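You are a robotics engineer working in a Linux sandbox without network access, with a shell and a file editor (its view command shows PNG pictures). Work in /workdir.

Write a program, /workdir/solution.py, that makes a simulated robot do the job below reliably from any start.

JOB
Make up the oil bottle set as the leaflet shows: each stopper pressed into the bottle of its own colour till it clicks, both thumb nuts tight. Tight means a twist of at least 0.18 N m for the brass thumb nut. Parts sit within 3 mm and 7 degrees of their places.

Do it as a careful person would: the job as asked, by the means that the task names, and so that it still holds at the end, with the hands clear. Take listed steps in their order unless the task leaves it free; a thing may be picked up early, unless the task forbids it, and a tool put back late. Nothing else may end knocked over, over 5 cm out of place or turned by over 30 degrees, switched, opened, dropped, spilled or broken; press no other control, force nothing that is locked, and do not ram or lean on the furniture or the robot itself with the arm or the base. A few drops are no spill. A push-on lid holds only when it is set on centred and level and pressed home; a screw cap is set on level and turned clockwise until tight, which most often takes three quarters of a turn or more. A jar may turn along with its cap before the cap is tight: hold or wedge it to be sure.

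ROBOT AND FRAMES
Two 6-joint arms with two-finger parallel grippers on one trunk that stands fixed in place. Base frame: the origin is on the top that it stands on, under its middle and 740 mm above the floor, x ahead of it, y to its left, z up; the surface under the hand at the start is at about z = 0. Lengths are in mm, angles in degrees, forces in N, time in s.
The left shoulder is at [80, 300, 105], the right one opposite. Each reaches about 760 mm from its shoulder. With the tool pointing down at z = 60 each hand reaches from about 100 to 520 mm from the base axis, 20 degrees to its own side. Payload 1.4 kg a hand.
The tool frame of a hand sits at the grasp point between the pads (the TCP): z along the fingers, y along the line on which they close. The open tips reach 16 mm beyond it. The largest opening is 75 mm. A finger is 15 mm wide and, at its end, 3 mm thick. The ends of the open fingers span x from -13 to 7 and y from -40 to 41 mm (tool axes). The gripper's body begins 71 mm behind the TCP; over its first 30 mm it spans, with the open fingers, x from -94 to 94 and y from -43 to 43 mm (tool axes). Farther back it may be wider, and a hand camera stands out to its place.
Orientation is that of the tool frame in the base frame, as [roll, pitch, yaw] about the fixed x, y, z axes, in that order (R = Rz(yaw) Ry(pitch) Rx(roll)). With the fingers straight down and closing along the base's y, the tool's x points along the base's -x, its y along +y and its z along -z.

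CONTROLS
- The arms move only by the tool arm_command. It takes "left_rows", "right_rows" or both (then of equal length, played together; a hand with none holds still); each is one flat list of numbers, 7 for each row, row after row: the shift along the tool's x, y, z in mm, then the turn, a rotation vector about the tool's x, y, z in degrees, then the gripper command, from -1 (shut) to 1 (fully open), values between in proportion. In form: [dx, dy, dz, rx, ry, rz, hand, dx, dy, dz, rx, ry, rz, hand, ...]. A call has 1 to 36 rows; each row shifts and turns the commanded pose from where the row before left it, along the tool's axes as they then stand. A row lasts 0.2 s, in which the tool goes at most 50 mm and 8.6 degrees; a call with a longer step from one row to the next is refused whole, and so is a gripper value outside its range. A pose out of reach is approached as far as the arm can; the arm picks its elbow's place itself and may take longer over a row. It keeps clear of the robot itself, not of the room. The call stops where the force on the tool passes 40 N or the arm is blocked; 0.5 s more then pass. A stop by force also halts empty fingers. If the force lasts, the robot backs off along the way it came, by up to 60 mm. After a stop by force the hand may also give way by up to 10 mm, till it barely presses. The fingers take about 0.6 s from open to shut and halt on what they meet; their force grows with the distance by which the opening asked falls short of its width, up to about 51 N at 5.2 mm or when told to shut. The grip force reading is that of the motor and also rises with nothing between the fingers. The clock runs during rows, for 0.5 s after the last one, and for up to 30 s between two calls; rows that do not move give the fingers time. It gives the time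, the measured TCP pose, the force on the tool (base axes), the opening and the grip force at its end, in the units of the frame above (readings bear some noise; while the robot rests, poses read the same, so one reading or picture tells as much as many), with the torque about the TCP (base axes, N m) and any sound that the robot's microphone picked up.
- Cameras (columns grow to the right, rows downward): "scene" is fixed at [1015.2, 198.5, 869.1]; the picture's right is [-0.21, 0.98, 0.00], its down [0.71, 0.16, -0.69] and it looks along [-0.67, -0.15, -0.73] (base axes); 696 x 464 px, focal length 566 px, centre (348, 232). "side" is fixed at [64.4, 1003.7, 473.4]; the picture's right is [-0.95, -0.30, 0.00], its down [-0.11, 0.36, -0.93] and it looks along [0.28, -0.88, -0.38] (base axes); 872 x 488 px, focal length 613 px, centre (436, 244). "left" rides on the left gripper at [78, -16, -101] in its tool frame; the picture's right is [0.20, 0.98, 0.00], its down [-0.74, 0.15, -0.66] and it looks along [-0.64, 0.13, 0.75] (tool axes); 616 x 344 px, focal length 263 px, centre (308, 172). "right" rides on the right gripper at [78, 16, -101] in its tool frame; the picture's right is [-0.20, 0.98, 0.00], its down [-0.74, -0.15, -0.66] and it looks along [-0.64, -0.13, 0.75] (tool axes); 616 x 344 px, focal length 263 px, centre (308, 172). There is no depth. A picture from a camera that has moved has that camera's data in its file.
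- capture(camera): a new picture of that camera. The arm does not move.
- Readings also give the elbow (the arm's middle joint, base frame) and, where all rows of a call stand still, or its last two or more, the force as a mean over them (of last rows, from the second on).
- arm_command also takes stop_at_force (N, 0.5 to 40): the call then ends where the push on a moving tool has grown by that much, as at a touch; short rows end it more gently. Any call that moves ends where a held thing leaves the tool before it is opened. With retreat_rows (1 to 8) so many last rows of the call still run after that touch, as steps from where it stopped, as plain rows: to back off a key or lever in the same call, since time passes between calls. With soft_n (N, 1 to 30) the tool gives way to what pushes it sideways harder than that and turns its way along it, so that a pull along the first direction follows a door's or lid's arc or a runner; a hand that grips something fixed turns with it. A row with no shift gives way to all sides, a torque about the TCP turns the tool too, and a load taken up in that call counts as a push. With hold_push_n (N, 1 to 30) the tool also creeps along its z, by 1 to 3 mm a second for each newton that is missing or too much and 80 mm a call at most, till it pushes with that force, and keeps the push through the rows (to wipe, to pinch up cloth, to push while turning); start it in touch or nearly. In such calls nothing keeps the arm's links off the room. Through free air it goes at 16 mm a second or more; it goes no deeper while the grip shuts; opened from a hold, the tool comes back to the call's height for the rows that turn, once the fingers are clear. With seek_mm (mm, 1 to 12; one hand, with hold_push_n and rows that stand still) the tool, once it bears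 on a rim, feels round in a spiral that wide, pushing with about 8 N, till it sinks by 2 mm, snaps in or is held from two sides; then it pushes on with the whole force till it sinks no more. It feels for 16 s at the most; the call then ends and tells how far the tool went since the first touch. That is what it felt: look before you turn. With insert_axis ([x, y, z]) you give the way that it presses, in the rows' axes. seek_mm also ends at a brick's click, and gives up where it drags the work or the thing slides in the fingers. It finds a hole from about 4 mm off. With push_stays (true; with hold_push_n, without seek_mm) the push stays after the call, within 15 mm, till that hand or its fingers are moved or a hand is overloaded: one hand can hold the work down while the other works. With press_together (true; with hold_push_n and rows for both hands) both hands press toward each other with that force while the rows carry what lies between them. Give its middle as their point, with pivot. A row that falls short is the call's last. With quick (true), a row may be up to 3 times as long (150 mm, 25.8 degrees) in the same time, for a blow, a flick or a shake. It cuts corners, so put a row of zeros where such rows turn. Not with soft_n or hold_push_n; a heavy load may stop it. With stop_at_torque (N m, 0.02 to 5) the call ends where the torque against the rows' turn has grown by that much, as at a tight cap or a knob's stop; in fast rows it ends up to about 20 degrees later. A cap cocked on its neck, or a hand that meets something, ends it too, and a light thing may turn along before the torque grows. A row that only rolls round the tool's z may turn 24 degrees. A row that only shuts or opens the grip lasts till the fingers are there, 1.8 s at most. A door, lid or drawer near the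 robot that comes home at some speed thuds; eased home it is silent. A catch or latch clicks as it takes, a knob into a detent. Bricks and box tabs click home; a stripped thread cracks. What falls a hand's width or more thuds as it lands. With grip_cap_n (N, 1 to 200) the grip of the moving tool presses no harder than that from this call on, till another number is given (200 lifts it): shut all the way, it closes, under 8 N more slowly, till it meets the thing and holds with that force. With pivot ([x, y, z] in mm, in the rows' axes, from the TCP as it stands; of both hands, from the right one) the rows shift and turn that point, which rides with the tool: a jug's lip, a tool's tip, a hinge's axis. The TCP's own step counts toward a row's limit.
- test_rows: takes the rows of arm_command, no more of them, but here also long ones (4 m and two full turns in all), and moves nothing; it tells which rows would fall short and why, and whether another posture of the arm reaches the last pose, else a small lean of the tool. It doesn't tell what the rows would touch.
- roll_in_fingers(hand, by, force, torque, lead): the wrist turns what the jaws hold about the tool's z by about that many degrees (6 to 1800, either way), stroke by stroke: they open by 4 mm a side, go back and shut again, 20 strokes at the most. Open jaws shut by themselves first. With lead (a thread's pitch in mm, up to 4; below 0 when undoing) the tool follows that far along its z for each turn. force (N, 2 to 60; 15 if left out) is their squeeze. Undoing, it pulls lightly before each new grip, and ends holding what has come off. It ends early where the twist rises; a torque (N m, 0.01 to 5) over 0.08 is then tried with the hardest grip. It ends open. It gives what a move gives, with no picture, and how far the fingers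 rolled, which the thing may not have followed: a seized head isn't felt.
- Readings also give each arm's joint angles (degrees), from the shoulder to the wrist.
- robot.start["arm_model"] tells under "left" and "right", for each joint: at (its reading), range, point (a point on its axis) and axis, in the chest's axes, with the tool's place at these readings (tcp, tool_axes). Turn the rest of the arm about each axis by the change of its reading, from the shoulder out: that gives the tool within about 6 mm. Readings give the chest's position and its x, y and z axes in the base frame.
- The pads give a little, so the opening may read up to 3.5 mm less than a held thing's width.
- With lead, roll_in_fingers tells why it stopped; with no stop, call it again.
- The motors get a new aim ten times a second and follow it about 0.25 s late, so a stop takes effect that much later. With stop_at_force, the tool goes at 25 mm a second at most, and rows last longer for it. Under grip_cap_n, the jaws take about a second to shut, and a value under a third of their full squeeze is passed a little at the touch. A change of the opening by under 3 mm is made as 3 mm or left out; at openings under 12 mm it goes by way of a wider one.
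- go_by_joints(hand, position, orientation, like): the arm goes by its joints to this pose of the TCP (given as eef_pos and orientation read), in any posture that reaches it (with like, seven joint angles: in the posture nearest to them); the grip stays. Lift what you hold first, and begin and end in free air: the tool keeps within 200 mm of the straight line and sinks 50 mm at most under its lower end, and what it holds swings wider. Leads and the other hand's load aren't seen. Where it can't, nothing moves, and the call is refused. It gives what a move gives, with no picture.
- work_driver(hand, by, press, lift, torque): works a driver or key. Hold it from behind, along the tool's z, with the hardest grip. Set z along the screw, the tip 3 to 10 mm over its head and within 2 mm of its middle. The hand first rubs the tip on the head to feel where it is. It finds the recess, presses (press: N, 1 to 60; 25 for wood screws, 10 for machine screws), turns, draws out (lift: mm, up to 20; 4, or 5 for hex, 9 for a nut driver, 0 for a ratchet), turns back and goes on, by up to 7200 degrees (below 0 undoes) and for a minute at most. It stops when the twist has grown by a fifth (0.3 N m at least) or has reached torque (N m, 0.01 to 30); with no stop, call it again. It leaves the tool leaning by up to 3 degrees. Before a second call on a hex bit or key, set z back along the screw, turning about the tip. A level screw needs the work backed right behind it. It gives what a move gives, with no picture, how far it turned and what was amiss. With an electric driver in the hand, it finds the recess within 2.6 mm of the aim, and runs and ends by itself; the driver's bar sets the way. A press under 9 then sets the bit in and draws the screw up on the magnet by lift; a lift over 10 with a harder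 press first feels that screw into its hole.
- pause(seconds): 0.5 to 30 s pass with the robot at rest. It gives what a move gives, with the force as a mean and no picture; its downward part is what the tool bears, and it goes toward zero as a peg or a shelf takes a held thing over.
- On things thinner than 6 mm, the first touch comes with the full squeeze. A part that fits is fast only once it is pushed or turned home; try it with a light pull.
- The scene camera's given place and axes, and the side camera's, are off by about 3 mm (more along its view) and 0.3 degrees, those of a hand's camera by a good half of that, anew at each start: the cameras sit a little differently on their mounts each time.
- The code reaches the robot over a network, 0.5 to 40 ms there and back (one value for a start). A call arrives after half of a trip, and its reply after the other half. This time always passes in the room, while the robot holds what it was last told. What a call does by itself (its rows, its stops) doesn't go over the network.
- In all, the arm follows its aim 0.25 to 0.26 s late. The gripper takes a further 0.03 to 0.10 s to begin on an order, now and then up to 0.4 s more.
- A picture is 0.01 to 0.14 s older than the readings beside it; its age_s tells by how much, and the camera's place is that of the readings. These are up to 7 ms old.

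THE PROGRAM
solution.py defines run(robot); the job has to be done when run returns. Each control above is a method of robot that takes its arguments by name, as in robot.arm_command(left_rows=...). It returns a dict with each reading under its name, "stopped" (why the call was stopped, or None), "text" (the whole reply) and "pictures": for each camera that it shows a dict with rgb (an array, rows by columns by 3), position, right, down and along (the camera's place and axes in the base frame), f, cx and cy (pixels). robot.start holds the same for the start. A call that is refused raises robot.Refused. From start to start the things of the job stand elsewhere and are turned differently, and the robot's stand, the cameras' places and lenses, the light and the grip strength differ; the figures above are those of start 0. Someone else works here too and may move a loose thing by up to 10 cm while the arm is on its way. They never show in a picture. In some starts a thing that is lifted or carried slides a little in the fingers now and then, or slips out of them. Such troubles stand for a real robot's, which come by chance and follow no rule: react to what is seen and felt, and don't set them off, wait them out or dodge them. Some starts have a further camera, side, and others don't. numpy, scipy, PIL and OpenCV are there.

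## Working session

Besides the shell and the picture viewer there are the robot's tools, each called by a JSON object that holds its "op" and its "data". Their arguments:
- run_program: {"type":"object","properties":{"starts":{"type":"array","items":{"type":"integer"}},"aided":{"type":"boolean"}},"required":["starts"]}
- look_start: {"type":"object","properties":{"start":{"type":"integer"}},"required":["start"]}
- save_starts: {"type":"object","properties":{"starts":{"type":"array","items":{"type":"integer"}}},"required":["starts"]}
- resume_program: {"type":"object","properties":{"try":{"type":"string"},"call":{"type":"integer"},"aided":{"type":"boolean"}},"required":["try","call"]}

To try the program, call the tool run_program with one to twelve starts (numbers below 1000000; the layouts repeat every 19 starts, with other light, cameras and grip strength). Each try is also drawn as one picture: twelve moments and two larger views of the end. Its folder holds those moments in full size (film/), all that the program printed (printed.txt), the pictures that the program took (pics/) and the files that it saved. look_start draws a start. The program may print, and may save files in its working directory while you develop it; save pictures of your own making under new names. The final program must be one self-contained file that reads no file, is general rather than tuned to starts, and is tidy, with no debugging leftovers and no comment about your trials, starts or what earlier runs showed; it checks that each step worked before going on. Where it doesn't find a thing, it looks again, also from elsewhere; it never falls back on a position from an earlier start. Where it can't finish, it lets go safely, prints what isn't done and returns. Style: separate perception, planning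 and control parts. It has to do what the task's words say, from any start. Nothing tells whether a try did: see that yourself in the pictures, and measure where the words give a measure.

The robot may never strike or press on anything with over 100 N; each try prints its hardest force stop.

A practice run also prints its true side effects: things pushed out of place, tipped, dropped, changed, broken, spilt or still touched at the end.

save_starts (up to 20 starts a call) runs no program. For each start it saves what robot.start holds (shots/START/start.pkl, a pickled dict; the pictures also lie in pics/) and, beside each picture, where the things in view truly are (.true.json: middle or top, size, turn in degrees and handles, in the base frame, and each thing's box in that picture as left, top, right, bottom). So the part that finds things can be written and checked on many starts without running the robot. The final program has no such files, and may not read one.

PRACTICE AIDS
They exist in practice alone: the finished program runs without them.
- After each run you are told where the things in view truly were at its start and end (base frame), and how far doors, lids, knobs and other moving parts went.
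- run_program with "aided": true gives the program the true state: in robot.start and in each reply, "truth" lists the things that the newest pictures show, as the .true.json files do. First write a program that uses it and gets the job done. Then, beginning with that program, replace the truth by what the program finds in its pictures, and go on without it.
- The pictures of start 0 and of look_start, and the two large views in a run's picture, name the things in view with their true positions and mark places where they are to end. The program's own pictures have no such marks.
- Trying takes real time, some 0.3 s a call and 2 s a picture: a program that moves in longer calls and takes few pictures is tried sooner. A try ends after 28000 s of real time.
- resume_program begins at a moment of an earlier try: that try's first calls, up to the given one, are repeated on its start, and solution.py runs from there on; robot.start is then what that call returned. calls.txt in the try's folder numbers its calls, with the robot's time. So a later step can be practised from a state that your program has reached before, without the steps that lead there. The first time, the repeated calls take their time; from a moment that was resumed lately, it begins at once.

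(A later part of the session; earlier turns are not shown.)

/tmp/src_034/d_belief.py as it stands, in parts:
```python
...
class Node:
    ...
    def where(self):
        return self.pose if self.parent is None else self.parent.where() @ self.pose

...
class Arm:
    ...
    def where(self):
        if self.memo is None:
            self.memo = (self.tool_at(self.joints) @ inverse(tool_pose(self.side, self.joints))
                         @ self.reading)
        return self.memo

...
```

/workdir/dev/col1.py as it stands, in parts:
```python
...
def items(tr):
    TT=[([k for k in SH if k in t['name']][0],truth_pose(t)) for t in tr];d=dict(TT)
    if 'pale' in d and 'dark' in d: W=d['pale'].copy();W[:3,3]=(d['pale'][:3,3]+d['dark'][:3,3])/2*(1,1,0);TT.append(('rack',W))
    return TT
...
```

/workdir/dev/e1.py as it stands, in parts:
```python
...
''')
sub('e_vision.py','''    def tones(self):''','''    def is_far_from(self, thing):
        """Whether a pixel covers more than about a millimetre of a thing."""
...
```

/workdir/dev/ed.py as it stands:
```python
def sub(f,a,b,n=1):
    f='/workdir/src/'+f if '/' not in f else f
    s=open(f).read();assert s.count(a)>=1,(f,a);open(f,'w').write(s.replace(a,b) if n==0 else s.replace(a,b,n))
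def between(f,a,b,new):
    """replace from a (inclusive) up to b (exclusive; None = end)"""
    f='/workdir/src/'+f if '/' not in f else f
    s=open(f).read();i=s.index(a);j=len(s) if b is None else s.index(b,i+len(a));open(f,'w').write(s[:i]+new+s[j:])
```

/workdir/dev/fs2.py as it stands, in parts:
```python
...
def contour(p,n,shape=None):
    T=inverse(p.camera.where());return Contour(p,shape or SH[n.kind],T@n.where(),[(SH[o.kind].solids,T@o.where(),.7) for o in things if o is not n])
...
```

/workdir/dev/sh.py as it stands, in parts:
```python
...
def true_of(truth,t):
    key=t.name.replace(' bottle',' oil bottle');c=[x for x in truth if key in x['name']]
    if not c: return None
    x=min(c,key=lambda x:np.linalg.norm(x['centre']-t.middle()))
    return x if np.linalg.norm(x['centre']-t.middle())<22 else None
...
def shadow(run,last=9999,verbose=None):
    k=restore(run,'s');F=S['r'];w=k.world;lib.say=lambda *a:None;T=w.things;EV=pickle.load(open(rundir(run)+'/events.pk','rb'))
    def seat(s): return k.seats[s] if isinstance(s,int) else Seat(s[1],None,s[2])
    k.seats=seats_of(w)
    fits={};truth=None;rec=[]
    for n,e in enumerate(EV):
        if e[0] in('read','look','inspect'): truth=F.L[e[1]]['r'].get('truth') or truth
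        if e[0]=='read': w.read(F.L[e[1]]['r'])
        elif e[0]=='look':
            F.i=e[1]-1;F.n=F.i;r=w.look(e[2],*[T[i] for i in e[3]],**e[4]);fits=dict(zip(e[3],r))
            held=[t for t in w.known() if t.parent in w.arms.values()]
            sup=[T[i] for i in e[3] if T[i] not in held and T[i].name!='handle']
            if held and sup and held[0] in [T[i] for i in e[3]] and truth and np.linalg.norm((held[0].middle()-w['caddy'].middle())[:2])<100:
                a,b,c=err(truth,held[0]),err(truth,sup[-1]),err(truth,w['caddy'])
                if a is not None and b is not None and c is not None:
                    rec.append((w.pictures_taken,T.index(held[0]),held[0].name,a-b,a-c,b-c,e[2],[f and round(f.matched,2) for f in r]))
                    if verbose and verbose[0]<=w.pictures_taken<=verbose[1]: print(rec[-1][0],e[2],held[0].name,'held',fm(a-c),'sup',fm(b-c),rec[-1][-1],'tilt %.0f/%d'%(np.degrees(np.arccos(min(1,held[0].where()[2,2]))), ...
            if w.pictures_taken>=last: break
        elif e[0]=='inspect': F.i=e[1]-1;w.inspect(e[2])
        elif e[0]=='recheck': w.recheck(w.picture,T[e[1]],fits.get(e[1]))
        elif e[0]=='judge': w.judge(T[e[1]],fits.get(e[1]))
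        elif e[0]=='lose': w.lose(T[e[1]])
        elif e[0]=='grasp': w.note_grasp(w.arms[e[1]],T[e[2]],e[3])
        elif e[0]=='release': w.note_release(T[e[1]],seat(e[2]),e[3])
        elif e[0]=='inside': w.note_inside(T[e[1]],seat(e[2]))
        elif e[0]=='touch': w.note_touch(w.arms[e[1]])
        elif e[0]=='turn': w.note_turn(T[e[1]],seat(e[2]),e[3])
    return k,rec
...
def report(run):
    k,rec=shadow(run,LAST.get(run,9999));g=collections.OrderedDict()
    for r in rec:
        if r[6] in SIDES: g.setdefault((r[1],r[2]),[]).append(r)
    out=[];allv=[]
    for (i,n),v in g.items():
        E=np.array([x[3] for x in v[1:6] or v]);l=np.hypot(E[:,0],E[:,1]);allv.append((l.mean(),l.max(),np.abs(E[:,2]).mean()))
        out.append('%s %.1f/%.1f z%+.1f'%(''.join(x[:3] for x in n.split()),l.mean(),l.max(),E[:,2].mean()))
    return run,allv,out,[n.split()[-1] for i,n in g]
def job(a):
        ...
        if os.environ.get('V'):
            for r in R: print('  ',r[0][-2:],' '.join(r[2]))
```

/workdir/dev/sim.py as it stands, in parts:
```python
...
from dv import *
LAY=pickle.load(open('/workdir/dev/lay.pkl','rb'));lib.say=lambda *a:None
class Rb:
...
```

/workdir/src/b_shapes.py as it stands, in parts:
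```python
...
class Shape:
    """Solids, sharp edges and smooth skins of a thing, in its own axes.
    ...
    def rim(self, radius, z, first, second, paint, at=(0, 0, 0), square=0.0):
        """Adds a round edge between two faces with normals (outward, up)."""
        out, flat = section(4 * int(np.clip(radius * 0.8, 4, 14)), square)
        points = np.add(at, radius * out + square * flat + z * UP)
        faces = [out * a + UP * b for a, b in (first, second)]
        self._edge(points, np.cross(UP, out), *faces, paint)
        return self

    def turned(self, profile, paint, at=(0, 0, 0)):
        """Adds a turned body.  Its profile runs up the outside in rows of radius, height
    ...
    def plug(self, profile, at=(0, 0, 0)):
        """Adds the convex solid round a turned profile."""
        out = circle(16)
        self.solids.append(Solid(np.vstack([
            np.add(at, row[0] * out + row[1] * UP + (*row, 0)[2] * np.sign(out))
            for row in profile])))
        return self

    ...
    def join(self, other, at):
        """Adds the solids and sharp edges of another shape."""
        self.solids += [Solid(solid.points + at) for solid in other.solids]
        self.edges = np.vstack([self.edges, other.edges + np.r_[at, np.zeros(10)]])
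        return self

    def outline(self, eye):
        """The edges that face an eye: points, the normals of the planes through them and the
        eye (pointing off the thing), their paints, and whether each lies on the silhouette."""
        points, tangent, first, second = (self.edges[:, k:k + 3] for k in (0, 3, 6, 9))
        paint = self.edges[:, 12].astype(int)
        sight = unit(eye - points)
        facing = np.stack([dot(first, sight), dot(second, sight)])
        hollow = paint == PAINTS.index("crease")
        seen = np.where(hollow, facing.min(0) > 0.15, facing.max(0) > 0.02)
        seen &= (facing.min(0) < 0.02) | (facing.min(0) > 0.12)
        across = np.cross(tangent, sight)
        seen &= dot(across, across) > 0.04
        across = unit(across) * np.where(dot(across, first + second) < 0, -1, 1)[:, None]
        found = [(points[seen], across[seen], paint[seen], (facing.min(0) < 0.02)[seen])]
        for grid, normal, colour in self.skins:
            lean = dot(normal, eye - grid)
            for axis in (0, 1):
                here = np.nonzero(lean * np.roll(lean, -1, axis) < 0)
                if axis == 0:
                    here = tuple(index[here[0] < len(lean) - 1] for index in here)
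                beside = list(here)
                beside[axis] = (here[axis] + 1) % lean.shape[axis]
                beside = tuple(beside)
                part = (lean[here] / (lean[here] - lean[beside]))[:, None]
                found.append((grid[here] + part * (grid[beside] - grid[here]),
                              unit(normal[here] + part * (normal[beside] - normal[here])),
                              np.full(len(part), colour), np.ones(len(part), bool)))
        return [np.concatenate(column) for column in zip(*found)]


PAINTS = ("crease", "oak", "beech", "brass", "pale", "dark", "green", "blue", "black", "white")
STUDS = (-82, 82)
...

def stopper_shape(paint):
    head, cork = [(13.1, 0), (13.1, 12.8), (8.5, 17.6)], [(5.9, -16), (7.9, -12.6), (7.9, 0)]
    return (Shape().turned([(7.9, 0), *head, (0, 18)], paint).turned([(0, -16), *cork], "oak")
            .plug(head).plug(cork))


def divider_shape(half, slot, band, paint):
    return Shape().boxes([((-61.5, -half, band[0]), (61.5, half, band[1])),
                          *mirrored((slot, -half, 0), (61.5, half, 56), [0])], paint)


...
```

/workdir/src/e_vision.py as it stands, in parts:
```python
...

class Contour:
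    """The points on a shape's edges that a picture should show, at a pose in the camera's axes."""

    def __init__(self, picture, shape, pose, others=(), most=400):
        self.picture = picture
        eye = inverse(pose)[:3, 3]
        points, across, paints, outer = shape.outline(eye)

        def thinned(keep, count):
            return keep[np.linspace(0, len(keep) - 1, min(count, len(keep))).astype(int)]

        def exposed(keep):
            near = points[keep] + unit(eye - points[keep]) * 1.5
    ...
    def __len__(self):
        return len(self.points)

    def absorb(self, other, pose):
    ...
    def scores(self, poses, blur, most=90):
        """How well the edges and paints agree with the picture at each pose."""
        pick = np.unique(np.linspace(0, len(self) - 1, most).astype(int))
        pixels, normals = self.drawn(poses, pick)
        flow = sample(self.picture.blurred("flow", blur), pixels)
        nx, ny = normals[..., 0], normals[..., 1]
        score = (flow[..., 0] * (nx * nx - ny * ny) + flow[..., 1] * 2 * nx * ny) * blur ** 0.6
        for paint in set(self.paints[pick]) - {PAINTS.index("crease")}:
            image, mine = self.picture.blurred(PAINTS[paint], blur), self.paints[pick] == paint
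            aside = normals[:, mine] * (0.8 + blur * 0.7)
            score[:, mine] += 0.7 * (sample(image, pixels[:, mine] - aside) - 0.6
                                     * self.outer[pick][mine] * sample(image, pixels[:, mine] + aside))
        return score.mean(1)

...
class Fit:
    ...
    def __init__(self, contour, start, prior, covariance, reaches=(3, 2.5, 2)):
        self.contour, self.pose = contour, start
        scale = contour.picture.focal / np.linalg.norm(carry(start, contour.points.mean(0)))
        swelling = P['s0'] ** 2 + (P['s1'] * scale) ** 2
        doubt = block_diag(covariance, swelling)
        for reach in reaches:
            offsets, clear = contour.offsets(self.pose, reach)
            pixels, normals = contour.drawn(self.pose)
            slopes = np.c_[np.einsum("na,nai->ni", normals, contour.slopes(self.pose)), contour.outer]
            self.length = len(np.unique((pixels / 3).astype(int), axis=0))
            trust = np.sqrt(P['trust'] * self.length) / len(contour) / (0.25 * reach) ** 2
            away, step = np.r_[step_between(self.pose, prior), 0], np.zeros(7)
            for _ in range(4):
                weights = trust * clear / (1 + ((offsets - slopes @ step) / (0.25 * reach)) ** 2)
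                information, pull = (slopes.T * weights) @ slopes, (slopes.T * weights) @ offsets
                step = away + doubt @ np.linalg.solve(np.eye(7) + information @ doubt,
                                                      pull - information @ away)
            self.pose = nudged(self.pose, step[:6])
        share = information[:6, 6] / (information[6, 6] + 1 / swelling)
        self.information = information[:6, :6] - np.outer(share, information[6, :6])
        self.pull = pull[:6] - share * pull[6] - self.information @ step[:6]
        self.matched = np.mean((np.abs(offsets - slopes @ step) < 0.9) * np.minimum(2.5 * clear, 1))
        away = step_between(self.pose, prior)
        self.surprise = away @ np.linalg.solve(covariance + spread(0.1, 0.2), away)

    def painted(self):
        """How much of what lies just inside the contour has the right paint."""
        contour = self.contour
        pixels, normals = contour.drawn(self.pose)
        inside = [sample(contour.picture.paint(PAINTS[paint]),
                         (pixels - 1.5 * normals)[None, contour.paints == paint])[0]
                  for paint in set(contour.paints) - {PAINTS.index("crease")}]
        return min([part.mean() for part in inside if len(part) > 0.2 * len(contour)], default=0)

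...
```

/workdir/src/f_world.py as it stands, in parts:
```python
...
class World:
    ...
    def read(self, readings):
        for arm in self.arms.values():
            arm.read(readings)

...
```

View /workdir/v/a.jpg

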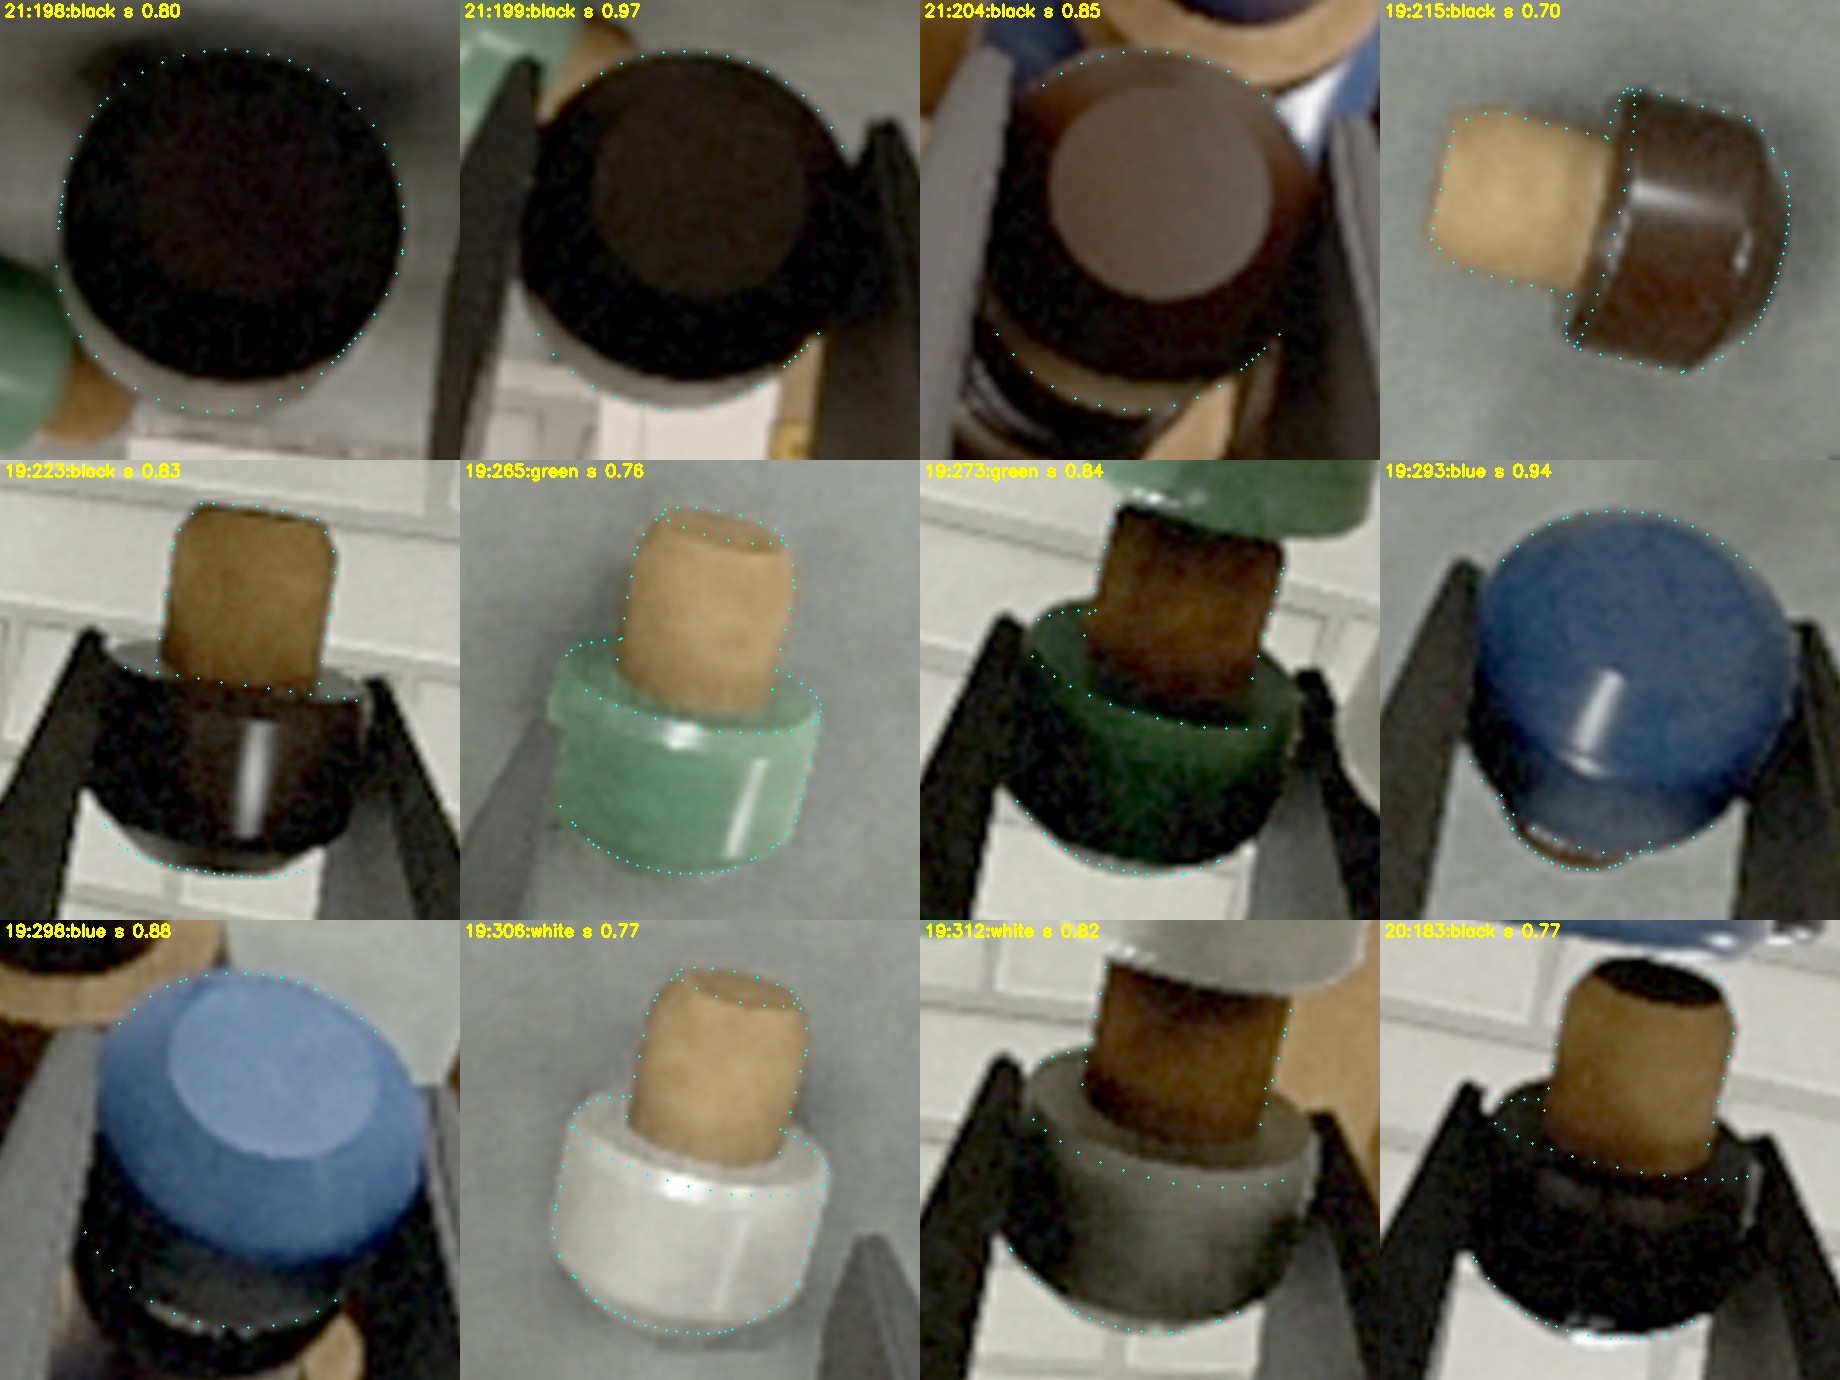

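```bash
cd /workdir; grep -n '"crease"' src/*.py; cat > /tmp/e.py <<'E'
import sys; sys.path.insert(0,'/workdir/dev')
from ed import *
sub('b_shapes.py','PAINTS = ("crease", "oak",','CREASE, FAINT = 0, 1\nPAINTS = ("crease", "faint", "oak",')
sub('b_shapes.py','paint == PAINTS.index("crease")','paint == CREASE')
sub('b_shapes.py','''        seen &= (facing.min(0) < 0.02) | (facing.min(0) > 0.12)
''','''        seen &= (facing.min(0) < 0.02) & (paint != FAINT) | (facing.min(0) > 0.12)
''')
between('b_shapes.py','def stopper_shape','def divider_shape','''def stopper_shape(paint):
    head, cork = [(13.1, 0), (13.1, 12.8), (8.5, 17.6)], [(5.9, -16), (7.9, -12.6), (7.9, 0)]
    return (Shape().turned([(7.9, 0), *head, (0, 18)], paint).turned([(0, -16), *cork], "oak")
            .rim(13.1, 12.8, (1, 0), (0.7, 0.7), "faint").rim(8.4, 17.8, (0.7, 0.7), (0, 1), "faint")
            .rim(7.9, -0.1, (1, 0), (0, -1), "crease").plug(head).plug(cork))


''')
sub('e_vision.py','''        pick = np.unique(np.linspace(0, len(self) - 1, most).astype(int))
''','''        pick = thinned(np.flatnonzero(self.paints != FAINT), most)
''')
sub('e_vision.py','''        def thinned(keep, count):
            return keep[np.linspace(0, len(keep) - 1, min(count, len(keep))).astype(int)]

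''','')
sub('e_vision.py','class Contour:','''def thinned(items, count):
    return items[np.linspace(0, len(items) - 1, min(count, len(items))).astype(int)]


class Contour:''')
sub('e_vision.py','''        return len(self.points)
''','''        return np.count_nonzero(self.paints != FAINT)
''')
sub('e_vision.py','- {PAINTS.index("crease")}:','- {CREASE}:')
sub('e_vision.py','- {PAINTS.index("crease")}]','- {CREASE, FAINT}]')
sub('e_vision.py',"/ len(contour) / (0.25","/ len(pixels) / (0.25")
sub('e_vision.py','''        self.matched = np.mean((np.abs(offsets - slopes @ step) < 0.9) * np.minimum(2.5 * clear, 1))
''','''        matches = (np.abs(offsets - slopes @ step) < 0.9) * np.minimum(2.5 * clear, 1)
        self.matched = matches[contour.paints != FAINT].mean()
''')
s=open('/workdir/dev/sh.py').read()
s=s.replace("[f and round(f.matched,2) for f in r]))","[f and round(float(f.matched),2) for f in r],np.degrees(np.arccos(min(1,held[0].where()[2,2])))-true_of(truth,held[0])['tilt']))")
s=s.replace("rec[-1][-1],'tilt","rec[-1][-2],'tilt").replace("E[:,2].mean()))\n","E[:,2].mean())+(' t%+.0f'%np.mean([x[-1] for x in v[:6]]) if 'stopper' in n else ''))\n")
s=s.replace("' '.join(r[2]))","' '.join(x for x in r[2] if re.match(os.environ['V'],x)))")
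open('/workdir/dev/sh.py','w').write(s)
E
python /tmp/e.py; V='...sto|nut' RUNS="034_start19 034_start20 034_start21 033_start22" python dev/sh.py "" "s0=.2,s1=.05" "s0=.2,s1=.05,fr=.7" | cut -c1-420
```

```text
src/b_shapes.py:93:                self._edge(points[hollow], axes[along], -normals[k], normals[1 - k], "crease")
src/b_shapes.py:113:            self.rim(*rows[k + 1, :2], normal[k], normal[k + 1], paint if convex else "crease",
src/b_shapes.py:157:        hollow = paint == PAINTS.index("crease")
src/b_shapes.py:180:PAINTS = ("crease", "oak", "beech", "brass", "pale", "dark", "green", "blue", "black", "white")
src/e_vision.py:186:        for paint in set(self.paints[pick]) - {PAINTS.index("crease")}:
src/e_vision.py:280:                  for paint in set(contour.paints) - {PAINTS.index("crease")}]
 => mean 0.89 max 1.28 z 0.63 worst [2.7 2.7 3.  3. ] bot 1.02 col 0.56 div 0.94 han 0.93 nut 0.98 sto 1.19
   19 blasto 1.1/3.0 z+1.1 t+13 gresto 1.2/1.6 z-0.5 t+0 nut 0.6/1.0 z-0.2 nut 1.5/1.6 z-0.3
   20 blasto 1.3/2.4 z+0.6 t-1 gresto 0.8/1.0 z+1.1 t+1 nut 0.5/1.0 z-1.0 nut 1.9/2.7 z+0.1
   21 blasto 0.8/1.0 z+1.9 t-2
   22 blasto 2.4/3.0 z+1.0 t+1 gresto 0.7/1.0 z+0.5 t-1 nut 0.3/0.6 z+0.9
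s0=.2,s1=.05 => mean 0.88 max 1.26 z 0.67 worst [2.4 2.7 2.7 3. ] bot 1.15 col 0.57 div 0.91 han 0.93 nut 0.85 sto 0.95
   19 blasto 1.3/2.7 z+1.1 t+14 gresto 1.1/1.4 z-0.4 t+1 nut 0.6/1.0 z-0.1 nut 1.3/1.4 z-0.2
   20 blasto 0.7/1.0 z-0.1 t-3 gresto 0.7/1.0 z+1.1 t+1 nut 0.5/0.9 z-0.9 nut 1.5/2.1 z+0.1
   21 blasto 0.7/0.8 z+2.6 t-2
   22 blasto 1.6/2.2 z+0.6 t+1 gresto 0.6/1.0 z+1.3 t-1 nut 0.3/0.5 z+1.0
s0=.2,s1=.05,fr=.7 => mean 0.87 max 1.22 z 0.67 worst [2.2 2.4 2.4 2.7] bot 1.08 col 0.57 div 0.90 han 0.92 nut 0.85 sto 1.00
   19 blasto 1.3/2.7 z+1.1 t+14 gresto 1.3/1.6 z-0.3 t+3 nut 0.5/0.8 z-0.1 nut 1.4/1.5 z-0.2
   20 blasto 0.7/1.1 z+0.1 t-2 gresto 0.7/1.0 z+1.1 t+1 nut 0.5/0.9 z-0.9 nut 1.5/2.0 z+0.1
   21 blasto 0.7/0.8 z+2.5 t-2
   22 blasto 1.7/2.2 z+0.6 t+1 gresto 0.6/1.0 z+1.4 t-1 nut 0.4/0.6 z+1.0
```

```bash
cd /workdir && ls && wc -l src/*.py dev/*.py && cat src/a_head.py src/b_shapes.py
```

```text
dev
pics
runs
shots
solution.py
src
start0
v
   111 src/a_head.py
   326 src/b_shapes.py
   150 src/c_arm.py
   182 src/d_belief.py
   320 src/e_vision.py
   409 src/f_world.py
   144 src/g_plan.py
   401 src/g_quest.py
   116 src/h_control.py
   333 src/j_job.py
   254 src/k_flow.py
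    30 dev/an1.py
    67 dev/base0.py
    39 dev/boxpose.py
    10 dev/build.py
    20 dev/by1.py
     1 dev/cfg.py
    47 dev/col1.py
     7 dev/crop.py
    35 dev/dbg.py
    28 dev/det1.py
    22 dev/dump.py
    19 dev/dv.py
   410 dev/e1.py
    28 dev/e2.py
    20 dev/e3.py
    38 dev/e4.py
     7 dev/ed.py
    20 dev/err1.py
    30 dev/err2.py
    38 dev/ev_old.py
     1 dev/exp.py
    91 dev/fit1.py
    34 dev/fit2.py
    18 dev/fs1.py
    41 dev/fs2.py
    77 dev/fs3.py
    22 dev/fz1.py
    18 dev/fz2.py
    16 dev/g1.py
    19 dev/g2.py
    18 dev/g3.py
     8 dev/h1.py
    14 dev/kin0.py
    21 dev/lay.py
    26 dev/lb1.py
    14 dev/lg1.py
    17 dev/lg2.py
     3 dev/lib.py
     6 dev/lt.py
    13 dev/m.py
    17 dev/mont.py
    12 dev/ortho.py
    11 dev/ov.py
    13 dev/pd1.py
    19 dev/pj.py
    15 dev/plot.py
    24 dev/pr1.py
    26 dev/pr2.py
     7 dev/pr3.py
    65 dev/pr4.py
    28 dev/pr5.py
    15 dev/pr6.py
    32 dev/pr7.py
    30 dev/pr8.py
    36 dev/px.py
    15 dev/px2.py
    23 dev/px3.py
    14 dev/q1.py
    18 dev/q2.py
    18 dev/q3.py
    24 dev/rec.py
    27 dev/rp.py
    22 dev/sc1.py
    22 dev/sc2.py
    18 dev/sc3.py
    61 dev/sh.py
    13 dev/shapes1.py
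    36 dev/shapes2.py
    38 dev/sim.py
    20 dev/sm.py
    12 dev/sv.py
    13 dev/sw1.py
     8 dev/t1.py
     9 dev/t2.py
    13 dev/t3.py
     6 dev/t4.py
    11 dev/t5.py
     9 dev/t6.py
    16 dev/t7.py
    12 dev/t8.py
     9 dev/th.py
     1 dev/tmp_paint.py
    13 dev/tr.py
    14 dev/zo.py
  5004 total
"""Makes up the oil bottle set."""
import collections
import contextlib
import functools
import itertools
import re

import cv2
import numpy as np
from scipy.linalg import block_diag
from scipy.sparse.csgraph import dijkstra
from scipy.spatial import ConvexHull
from scipy.spatial.distance import cdist
from scipy.spatial.transform import Rotation

# ======================================================================
# Geometry
# ======================================================================
P=dict(s0=.3,s1=.12,trust=20,jump=.12,tip=.2,tipf=0,lee=1,ly=.5,lz=.3,gr=(0.8,2,0.8),gt=(1.2,0.5,1.2),fr=1.5,fi=.25,fg=.3,soft=(0.1,0.15))
RAD = np.pi / 180
UP = np.array([0.0, 0.0, 1.0])


def unit(v):
    v = np.asarray(v, float)
    return v / np.maximum(np.linalg.norm(v, axis=-1, keepdims=True), 1e-12)


def dot(a, b):
    return (a * b).sum(-1)


def rot(vector):
    return Rotation.from_rotvec(np.array(vector, float)).as_matrix()


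def rotvec(matrix):
    return Rotation.from_matrix(matrix).as_rotvec()


def frame(rotation=None, place=(0, 0, 0)):
    """A 4 x 4 pose (or a stack of them)."""
    rotation = np.eye(3) if rotation is None else rotation
    place = np.asarray(place, float)
    pose = np.zeros(np.broadcast_shapes(rotation.shape[:-2], place.shape[:-1]) + (4, 4))
    pose[..., :3, :3] = rotation
    pose[..., :3, 3] = place
    pose[..., 3, 3] = 1
    return pose


def shift(x=0.0, y=0.0, z=0.0):
    return frame(None, (x, y, z))


def turn(axis, angle):
    """The pose of a turn about coordinate axis 0, 1 or 2."""
    pose = np.zeros(np.shape(angle) + (4, 4)) + np.eye(4)
    i, j = (axis + 1) % 3, (axis + 2) % 3
    pose[..., i, i] = pose[..., j, j] = np.cos(angle)
    pose[..., j, i], pose[..., i, j] = np.sin(angle), -np.sin(angle)
    return pose


def inverse(pose):
    back = np.swapaxes(pose[..., :3, :3], -1, -2)
    return frame(back, -(back @ pose[..., :3, 3:])[..., 0])


def carry(pose, points):
    """Points taken from a pose's own axes into those of its parent."""
    points = np.asarray(points, float)
    if points.ndim == 1:
        return pose[..., :3, :3] @ points + pose[..., :3, 3]
    return points @ np.swapaxes(pose[..., :3, :3], -1, -2) + pose[..., None, :3, 3]


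def nudged(pose, step):
    """The pose after a step (turn, shift) given in its own axes."""
    return pose @ frame(rot(step[:3]), step[3:])


def step_between(first, second):
    """The step (turn, shift) in the first pose's axes that leads to the second."""
    change = inverse(first) @ second
    return np.concatenate([rotvec(change[..., :3, :3]), change[..., :3, 3]], -1)


def yaw_of(pose):
    return np.arctan2(pose[1, 0], pose[0, 0])


def wrapped(angle, period=2 * np.pi):
    return (angle + period / 2) % period - period / 2


def adjoint(pose):
    """Takes a step in a pose's own axes into those of its parent."""
    rotation = pose[:3, :3]
    return np.block([[rotation, np.zeros((3, 3))],
                     [np.cross(pose[:3, 3], rotation.T).T, rotation]])


def spread(degrees, millimetres):
    """The covariance of a step with these standard deviations."""
    return np.diag(np.r_[np.ones(3) * degrees * RAD, np.ones(3) * millimetres] ** 2)


def moved(pose, by):
    """The pose shifted along its parent's axes."""
    return frame(None, by) @ pose
# ======================================================================
# Shapes of the parts
# ======================================================================
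class Solid:
    """A convex piece of a shape."""

    def __init__(self, points):
        self.points = np.asarray(points, float)
        planes = ConvexHull(self.points).equations
        self.planes = planes[np.unique(planes.round(4), axis=0, return_index=True)[1]]
        self.middle = (self.points.min(0) + self.points.max(0)) / 2
        self.radius = np.linalg.norm(self.points - self.middle, axis=1).max()

    def depth(self, points):
        """About the distance of points from the surface, below zero inside."""
        return (points @ self.planes[:, :3].T + self.planes[:, 3]).max(-1)

    def hides(self, points, eye, grow):
        """Which points the piece, grown by so many mm, hides from the eye."""
        sight = eye - points
        part = np.clip(dot(self.middle - points, sight) / dot(sight, sight), 0, 1)
        miss = points + part[:, None] * sight - self.middle
        hidden = dot(miss, miss) < (self.radius + abs(grow)) ** 2
        if hidden.any():
            start = points[hidden] @ self.planes[:, :3].T + self.planes[:, 3] - grow
            rate = sight[hidden] @ self.planes[:, :3].T
            cross = -start / np.where(np.abs(rate) < 1e-9, 1e-9, rate)
            enter = np.where(rate <= -1e-9, cross, 0).max(1)
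            leave = np.where(rate > -1e-9, cross, 1).min(1)
            hidden[hidden] = np.maximum(enter, 0) < np.minimum(leave, 1)
        return hidden


def corners(low, high):
    return np.array(list(itertools.product(*zip(low, high))), float)


def circle(count):
    angle = (np.arange(count) + 0.5) * 2 * np.pi / count
    return np.stack([np.cos(angle), np.sin(angle), 0 * angle], 1)


def section(count, square):
    """Outward directions round a circle or a rounded square, and the square's own points."""
    out = circle(count)
    if not square:
        return out, 0 * out
    corner, flat = out[:count // 4:2], np.linspace(0.8, -0.8, 7)[:, None]
    out = np.vstack([corner, 0 * flat + (0, 1, 0)])
    flat = np.vstack([np.sign(corner), flat * (1, 0, 0) + (0, 1, 0)])
    return [np.vstack(carry(turn(2, np.arange(4) * np.pi / 2), part)) for part in (out, flat)]


def mirrored(low, high, axes=(0, 1)):
    signs = itertools.product(*[(1, -1) if k in axes else (1,) for k in range(3)])
    return [(np.multiply(low, sign), np.multiply(high, sign)) for sign in signs]


class Shape:
    """Solids, sharp edges and smooth skins of a thing, in its own axes.

    An edge sample is a row of point, tangent, the normals of its two faces and
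    its paint.  A skin is a grid of points with their normals."""

    def __init__(self):
        self.solids, self.skins = [], []
        self.edges = np.zeros((0, 13))

    def _edge(self, points, tangent, first, second, paint):
        rows = np.broadcast_arrays(points, tangent, first, second)
        rows = np.hstack([*rows, np.full((len(points), 1), PAINTS.index(paint))])
        self.edges = np.vstack([self.edges, rows])

    def boxes(self, boxes, paint, spacing=3.0):
        """Adds boxes (low corner, high corner) as one piece, without seams."""
        solids = [Solid(corners(*box)) for box in boxes]
        self.solids += solids
        axes = np.eye(3)
        for box, along, sides in itertools.product(boxes, range(3), np.ndindex(2, 2)):
            low, high = np.sort(np.array(box, float), axis=0)
            count = max(1, int((high - low)[along] / spacing))
            points = np.zeros((count, 3))
            points[:, along] = low[along] + (np.arange(count) + 0.5) * (high - low)[along] / count
            normals = []
            for axis, side in zip(((along + 1) % 3, (along + 2) % 3), sides):
                points[:, axis] = (low, high)[side][axis]
                normals.append(axes[axis] * (2 * side - 1))
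            filled = [np.min([s.depth(points + 0.2 * (a * normals[0] + b * normals[1]))
                              for s in solids], 0) < 0 for a, b in ((1, -1), (-1, 1), (1, 1))]
            self._edge(points[~np.any(filled, 0)], axes[along], *normals, paint)
            for k in (0, 1):
                hollow = filled[k] & filled[2] & ~filled[1 - k]
                self._edge(points[hollow], axes[along], -normals[k], normals[1 - k], "crease")
        return self

    def rim(self, radius, z, first, second, paint, at=(0, 0, 0), square=0.0):
        """Adds a round edge between two faces with normals (outward, up)."""
        out, flat = section(4 * int(np.clip(radius * 0.8, 4, 14)), square)
        points = np.add(at, radius * out + square * flat + z * UP)
        faces = [out * a + UP * b for a, b in (first, second)]
        self._edge(points, np.cross(UP, out), *faces, paint)
        return self

    def turned(self, profile, paint, at=(0, 0, 0)):
        """Adds a turned body.  Its profile runs up the outside in rows of radius, height
        and, where the section is a rounded square, half the length of its flats."""
        rows = np.array([(*row, 0)[:3] for row in profile], float)
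        run = np.diff(rows, axis=0)
        normal = unit(np.stack([run[:, 1], -run[:, 0] - run[:, 2]], 1))
        sharp = dot(normal[:-1], normal[1:]) < np.cos(48 * RAD)
        for k in np.flatnonzero(sharp):
            convex = normal[k, 0] * normal[k + 1, 1] > normal[k, 1] * normal[k + 1, 0]
            self.rim(*rows[k + 1, :2], normal[k], normal[k + 1], paint if convex else "crease",
                     at, rows[k + 1, 2])
        out, flat = section(48, rows[:, 2].any())
        for piece in np.split(np.arange(len(run)), np.flatnonzero(sharp) + 1):
            levels = []
            for k in piece:
                count = max(2, int(np.hypot(*run[k, :2]) / 2.0))
                levels += [rows[k] + run[k] * (n + 0.5) / count for n in range(count)]
            radius, z, square = np.array(levels).T[:, :, None, None]
            if np.ptp(z) > 1 and radius.max() > 0 and run[piece, 1].sum() > 0:
                grid = np.add(at, radius * out + square * flat + z * UP)
                rise = np.gradient(grid, axis=0)
                self.skins.append((grid, unit(np.cross(np.cross(UP, out), rise)),
                                   PAINTS.index(paint)))
        return self

    def plug(self, profile, at=(0, 0, 0)):
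        """Adds the convex solid round a turned profile."""
        out = circle(16)
        self.solids.append(Solid(np.vstack([
            np.add(at, row[0] * out + row[1] * UP + (*row, 0)[2] * np.sign(out))
            for row in profile])))
        return self

    def tube(self, inner, outer, low, high):
        out = circle(12)
        for pair in zip(out, np.roll(out, 1, 0)):
            self.solids.append(Solid([r * o + z * UP for o in pair for r in (inner * 1.03, outer)
                                      for z in (low, high)]))
        return self

    def join(self, other, at):
        """Adds the solids and sharp edges of another shape."""
        self.solids += [Solid(solid.points + at) for solid in other.solids]
        self.edges = np.vstack([self.edges, other.edges + np.r_[at, np.zeros(10)]])
        return self

    def outline(self, eye):
        """The edges that face an eye: points, the normals of the planes through them and the
        eye (pointing off the thing), their paints, and whether each lies on the silhouette."""
        points, tangent, first, second = (self.edges[:, k:k + 3] for k in (0, 3, 6, 9))
        paint = self.edges[:, 12].astype(int)
        sight = unit(eye - points)
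        facing = np.stack([dot(first, sight), dot(second, sight)])
        hollow = paint == CREASE
        seen = np.where(hollow, facing.min(0) > 0.15, facing.max(0) > 0.02)
        seen &= (facing.min(0) < 0.02) & (paint != FAINT) | (facing.min(0) > 0.12)
        across = np.cross(tangent, sight)
        seen &= dot(across, across) > 0.04
        across = unit(across) * np.where(dot(across, first + second) < 0, -1, 1)[:, None]
        found = [(points[seen], across[seen], paint[seen], (facing.min(0) < 0.02)[seen])]
        for grid, normal, colour in self.skins:
            lean = dot(normal, eye - grid)
            for axis in (0, 1):
                here = np.nonzero(lean * np.roll(lean, -1, axis) < 0)
                if axis == 0:
                    here = tuple(index[here[0] < len(lean) - 1] for index in here)
                beside = list(here)
                beside[axis] = (here[axis] + 1) % lean.shape[axis]
                beside = tuple(beside)
                part = (lean[here] / (lean[here] - lean[beside]))[:, None]
                found.append((grid[here] + part * (grid[beside] - grid[here]),
                              unit(normal[here] + part * (normal[beside] - normal[here])),
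                              np.full(len(part), colour), np.ones(len(part), bool)))
        return [np.concatenate(column) for column in zip(*found)]


CREASE, FAINT = 0, 1
PAINTS = ("crease", "faint", "oak", "beech", "brass", "pale", "dark", "green", "blue", "black", "white")
STUDS = (-82, 82)
THREAD_PITCH, THREAD_LENGTH = 1.0, 6.8


def caddy_shape():
    boxes = [((-94, -68, 0), (94, 68, 9)),
             *mirrored((2.6, 57, 1), (68, 68, 45)), *mirrored((-9, 62.6, 1), (9, 68, 45), [1]),
             *mirrored((57, 3.4, 1), (68, 68, 45)), *mirrored((62.6, -9, 1), (68, 9, 45), [0]),
             *mirrored((73.4, -10.5, 1), (90.8, 10.5, 184.2), [0])]
    shape, stud = Shape().boxes(boxes, "oak"), [(2.9, 184.2), (2.9, 208), (2.1, 209.1), (0, 209.1)]
    for x in STUDS:
        shape.turned(stud, "brass", (x, 0, 0)).plug(stud[:3], (x, 0, 0))
    return shape


def bottle_shape(paint):
    body = [(7.5, 2.5, 17.3), (7.5, 81, 17.3), (7.6, 85.5, 16.6), (8.5, 89, 13), (12, 94.5, 1.5)]
    neck = [(11.8, 97), (11.8, 128), (8.5, 128), (8.5, 100)]
    return (Shape().turned([(0, 2.5, 17.3), *body, *neck], paint).plug(body)
            .tube(8.5, 11.8, 92, 128))


def ring_shape(inner, outer, low, high, paint):
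    middle = (inner, (low + high) / 2)
    profile = [middle, (inner, low), (outer, low), (outer, high), (inner, high), middle]
    return Shape().turned(profile, paint).tube(inner, outer, low, high)


def nut_shape():
    boss = [(0, 0), (6.6, 0), (6.6, 4)]
    return ring_shape(3.2, 12.7, 4, 16, "brass").turned(boss, "brass").plug(boss[1:])


def stopper_shape(paint):
    head, cork = [(13.1, 0), (13.1, 12.8), (8.5, 17.6)], [(5.9, -16), (7.9, -12.6), (7.9, 0)]
    return (Shape().turned([(7.9, 0), *head, (0, 18)], paint).turned([(0, -16), *cork], "oak")
            .rim(13.1, 12.8, (1, 0), (0.7, 0.7), "faint").rim(8.4, 17.8, (0.7, 0.7), (0, 1), "faint")
            .rim(7.9, -0.1, (1, 0), (0, -1), "crease").plug(head).plug(cork))


def divider_shape(half, slot, band, paint):
    return Shape().boxes([((-61.5, -half, band[0]), (61.5, half, band[1])),
                          *mirrored((slot, -half, 0), (61.5, half, 56), [0])], paint)


def bar_shape(size, holes, radius, paint):
    shape = Shape().boxes([(np.multiply(size, (-0.5, -0.5, 0)), np.multiply(size, (0.5, 0.5, 1)))],
                          paint)
    for x in holes:
        shape.rim(radius, size[2], (0, 1), (-1, 0), paint, (x, 0, 0))
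    return shape


def rest_shape():
    return Shape().boxes([((-66.7, -21.7, 0), (66.7, 21.7, 4)),
                          *mirrored((53.2, -21.7, 1), (66.7, 21.7, 23), [0])], "beech")


def leaflet_shape():
    shape = Shape().boxes([((-211, 0, 0), (211, 2, 299))], "white", 8)
    return shape.join(Shape().boxes([((78, -0.5, 12), (175, 0, 83))], "oak", 5), (0, 0, 0))


class Kind:
    """A sort of thing.

    hull: boxes (low corner, high corner, radius of the upright edges) that hold it.
    rests: its poses on the table, but for their place and turn.
    turns: how many turns about its own z look alike.
    mark: a point of it and the paint that shows there."""

    def __init__(self, shape, hull, turns, mark, rests=(np.eye(4),), carries=(), most_lean=0,
                 weight=0.1):
        self.shape, self.turns, self.mark, self.rests = shape, turns, mark, rests
        self.most_lean, self.weight = most_lean, weight
        low, high, self.rounding = (np.array(column, float) for column in zip(*hull))
        self.middles, self.halves = (low + high) / 2, np.abs(high - low) / 2
        self.bounds = corners((self.middles - self.halves).min(0), (self.middles + self.halves).max(0))
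        self.middle, self.size = self.bounds.mean(0), np.linalg.norm(np.ptp(self.bounds, axis=0))
        self.carries, self.loaded = carries, Shape().join(shape, (0, 0, 0)) if carries else shape
        for name, at in carries:
            self.loaded.join(KINDS[name].shape, at)

    def balls(self):
        """Balls (middle, radius) that roughly fill the hull."""
        balls = []
        for middle, half in zip(self.middles, self.halves):
            radius = max(half.min(), half.max() / 9)
            spans = [np.linspace(-h, h, int(h / radius + 1.7)) for h in np.maximum(half - radius, 0)]
            balls += [(*(middle + at), radius * 1.1) for at in itertools.product(*spans)]
        return np.array(balls)

    def distance(self, points):
        """How far points in its axes lie outside the hull."""
        out = np.abs(points[..., None, :] - self.middles) - self.halves
        flat = out[..., :2] + self.rounding[:, None]
        flat = (np.linalg.norm(np.maximum(flat, 0), axis=-1) + np.minimum(flat.max(-1), 0)
                - self.rounding)
        high = out[..., 2]
        return (np.hypot(np.maximum(flat, 0), np.maximum(high, 0))
                + np.minimum(np.maximum(flat, high), 0)).min(-1)


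def block(x, y, low, high, rounding=0, at=0):
    return (at - x, -y, low), (at + x, y, high), rounding


def disc(radius, low, high, at=0):
    return block(radius, radius, low, high, radius, at)


COLOURS = ("black", "green", "blue", "white")
KINDS = {}
KINDS["caddy"] = Kind(caddy_shape(), [
    block(94, 68, 0, 9), *[(*box, 0) for box in mirrored((57, -68, 0), (68, 68, 45), [0])
                           + mirrored((-68, 57, 0), (68, 68, 45), [1])],
    *[block(9, 10.5, 0, 184.2, 0, x) for x in STUDS], *[disc(3, 184, 209, x) for x in STUDS]],
    2, ((0, 0, 30), "oak"), most_lean=15, weight=3.8)
KINDS["pale divider"] = Kind(divider_shape(3, 2.6, (0, 28), "pale"), [block(61.5, 3, 0, 56)],
                             2, ((0, 0, 20), "pale"), [shift(z=3) @ turn(0, np.pi / 2)])
KINDS["dark divider"] = Kind(divider_shape(2, 3.6, (28, 56), "dark"), [block(61.5, 2, 0, 56)],
                             2, ((0, 0, 36), "dark"), [shift(z=2) @ turn(0, np.pi / 2)])
KINDS["handle"] = Kind(bar_shape((192, 22, 12), STUDS, 4, "oak"), [block(96, 11, 0, 12)],
                       2, ((0, 0, 6), "oak"), weight=0.4)
KINDS["rack"] = Kind(bar_shape((150, 90, 20), (), 0, "beech"), [block(75, 45, 0, 20)],
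                     1, ((0, 0, 20), "beech"),
                     carries=(("pale divider", (0, -24, 6)), ("dark divider", (0, 24, 6))))
KINDS["rest"] = Kind(rest_shape(), [block(67, 22, 0, 4), block(7, 22, 0, 23, 0, -60),
                                    block(7, 22, 0, 23, 0, 60)],
                     2, ((0, 0, 29), "oak"), carries=(("handle", (0, 0, 23)),))
KINDS["block"] = Kind(bar_shape((210, 40, 24), (-78, -26, 26, 78), 9.5, "beech"),
                      [block(105, 20, 0, 24)], 2, ((0, 0, 24), "beech"))
KINDS["leaflet"] = Kind(leaflet_shape(), [((-212, -2, -5), (212, 30, 300), 0)],
                        1, ((126, 0, 48), "oak"), [turn(0, -29.5 * RAD)])
KINDS["collar"] = Kind(ring_shape(13.8, 19.9, 0, 11, "oak"), [disc(20, 0, 11)], 24, ((0, 0, 8), "oak"))
KINDS["nut"] = Kind(nut_shape(), [disc(13, 0, 16)], 24, ((0, 0, 12), "brass"), weight=0.4)
for _colour in COLOURS:
    KINDS[_colour + " bottle"] = Kind(
        bottle_shape(_colour), [block(25, 25, 0, 87, 7), block(19, 19, 80, 93, 10), disc(12, 90, 128)],
        4, ((0, 0, 50), _colour), most_lean=35, weight=2.3)
    KINDS[_colour + " stopper"] = Kind(
        stopper_shape(_colour), [disc(13.2, 0, 18), disc(8, -16, 0)], 24,
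        ((0, 0, -8), "oak") if _colour in ("white", "black") else ((0, 0, 8), _colour),
        [shift(z=13.3) @ turn(1, 93 * RAD), shift(z=12.4) @ turn(1, 69 * RAD)])
```

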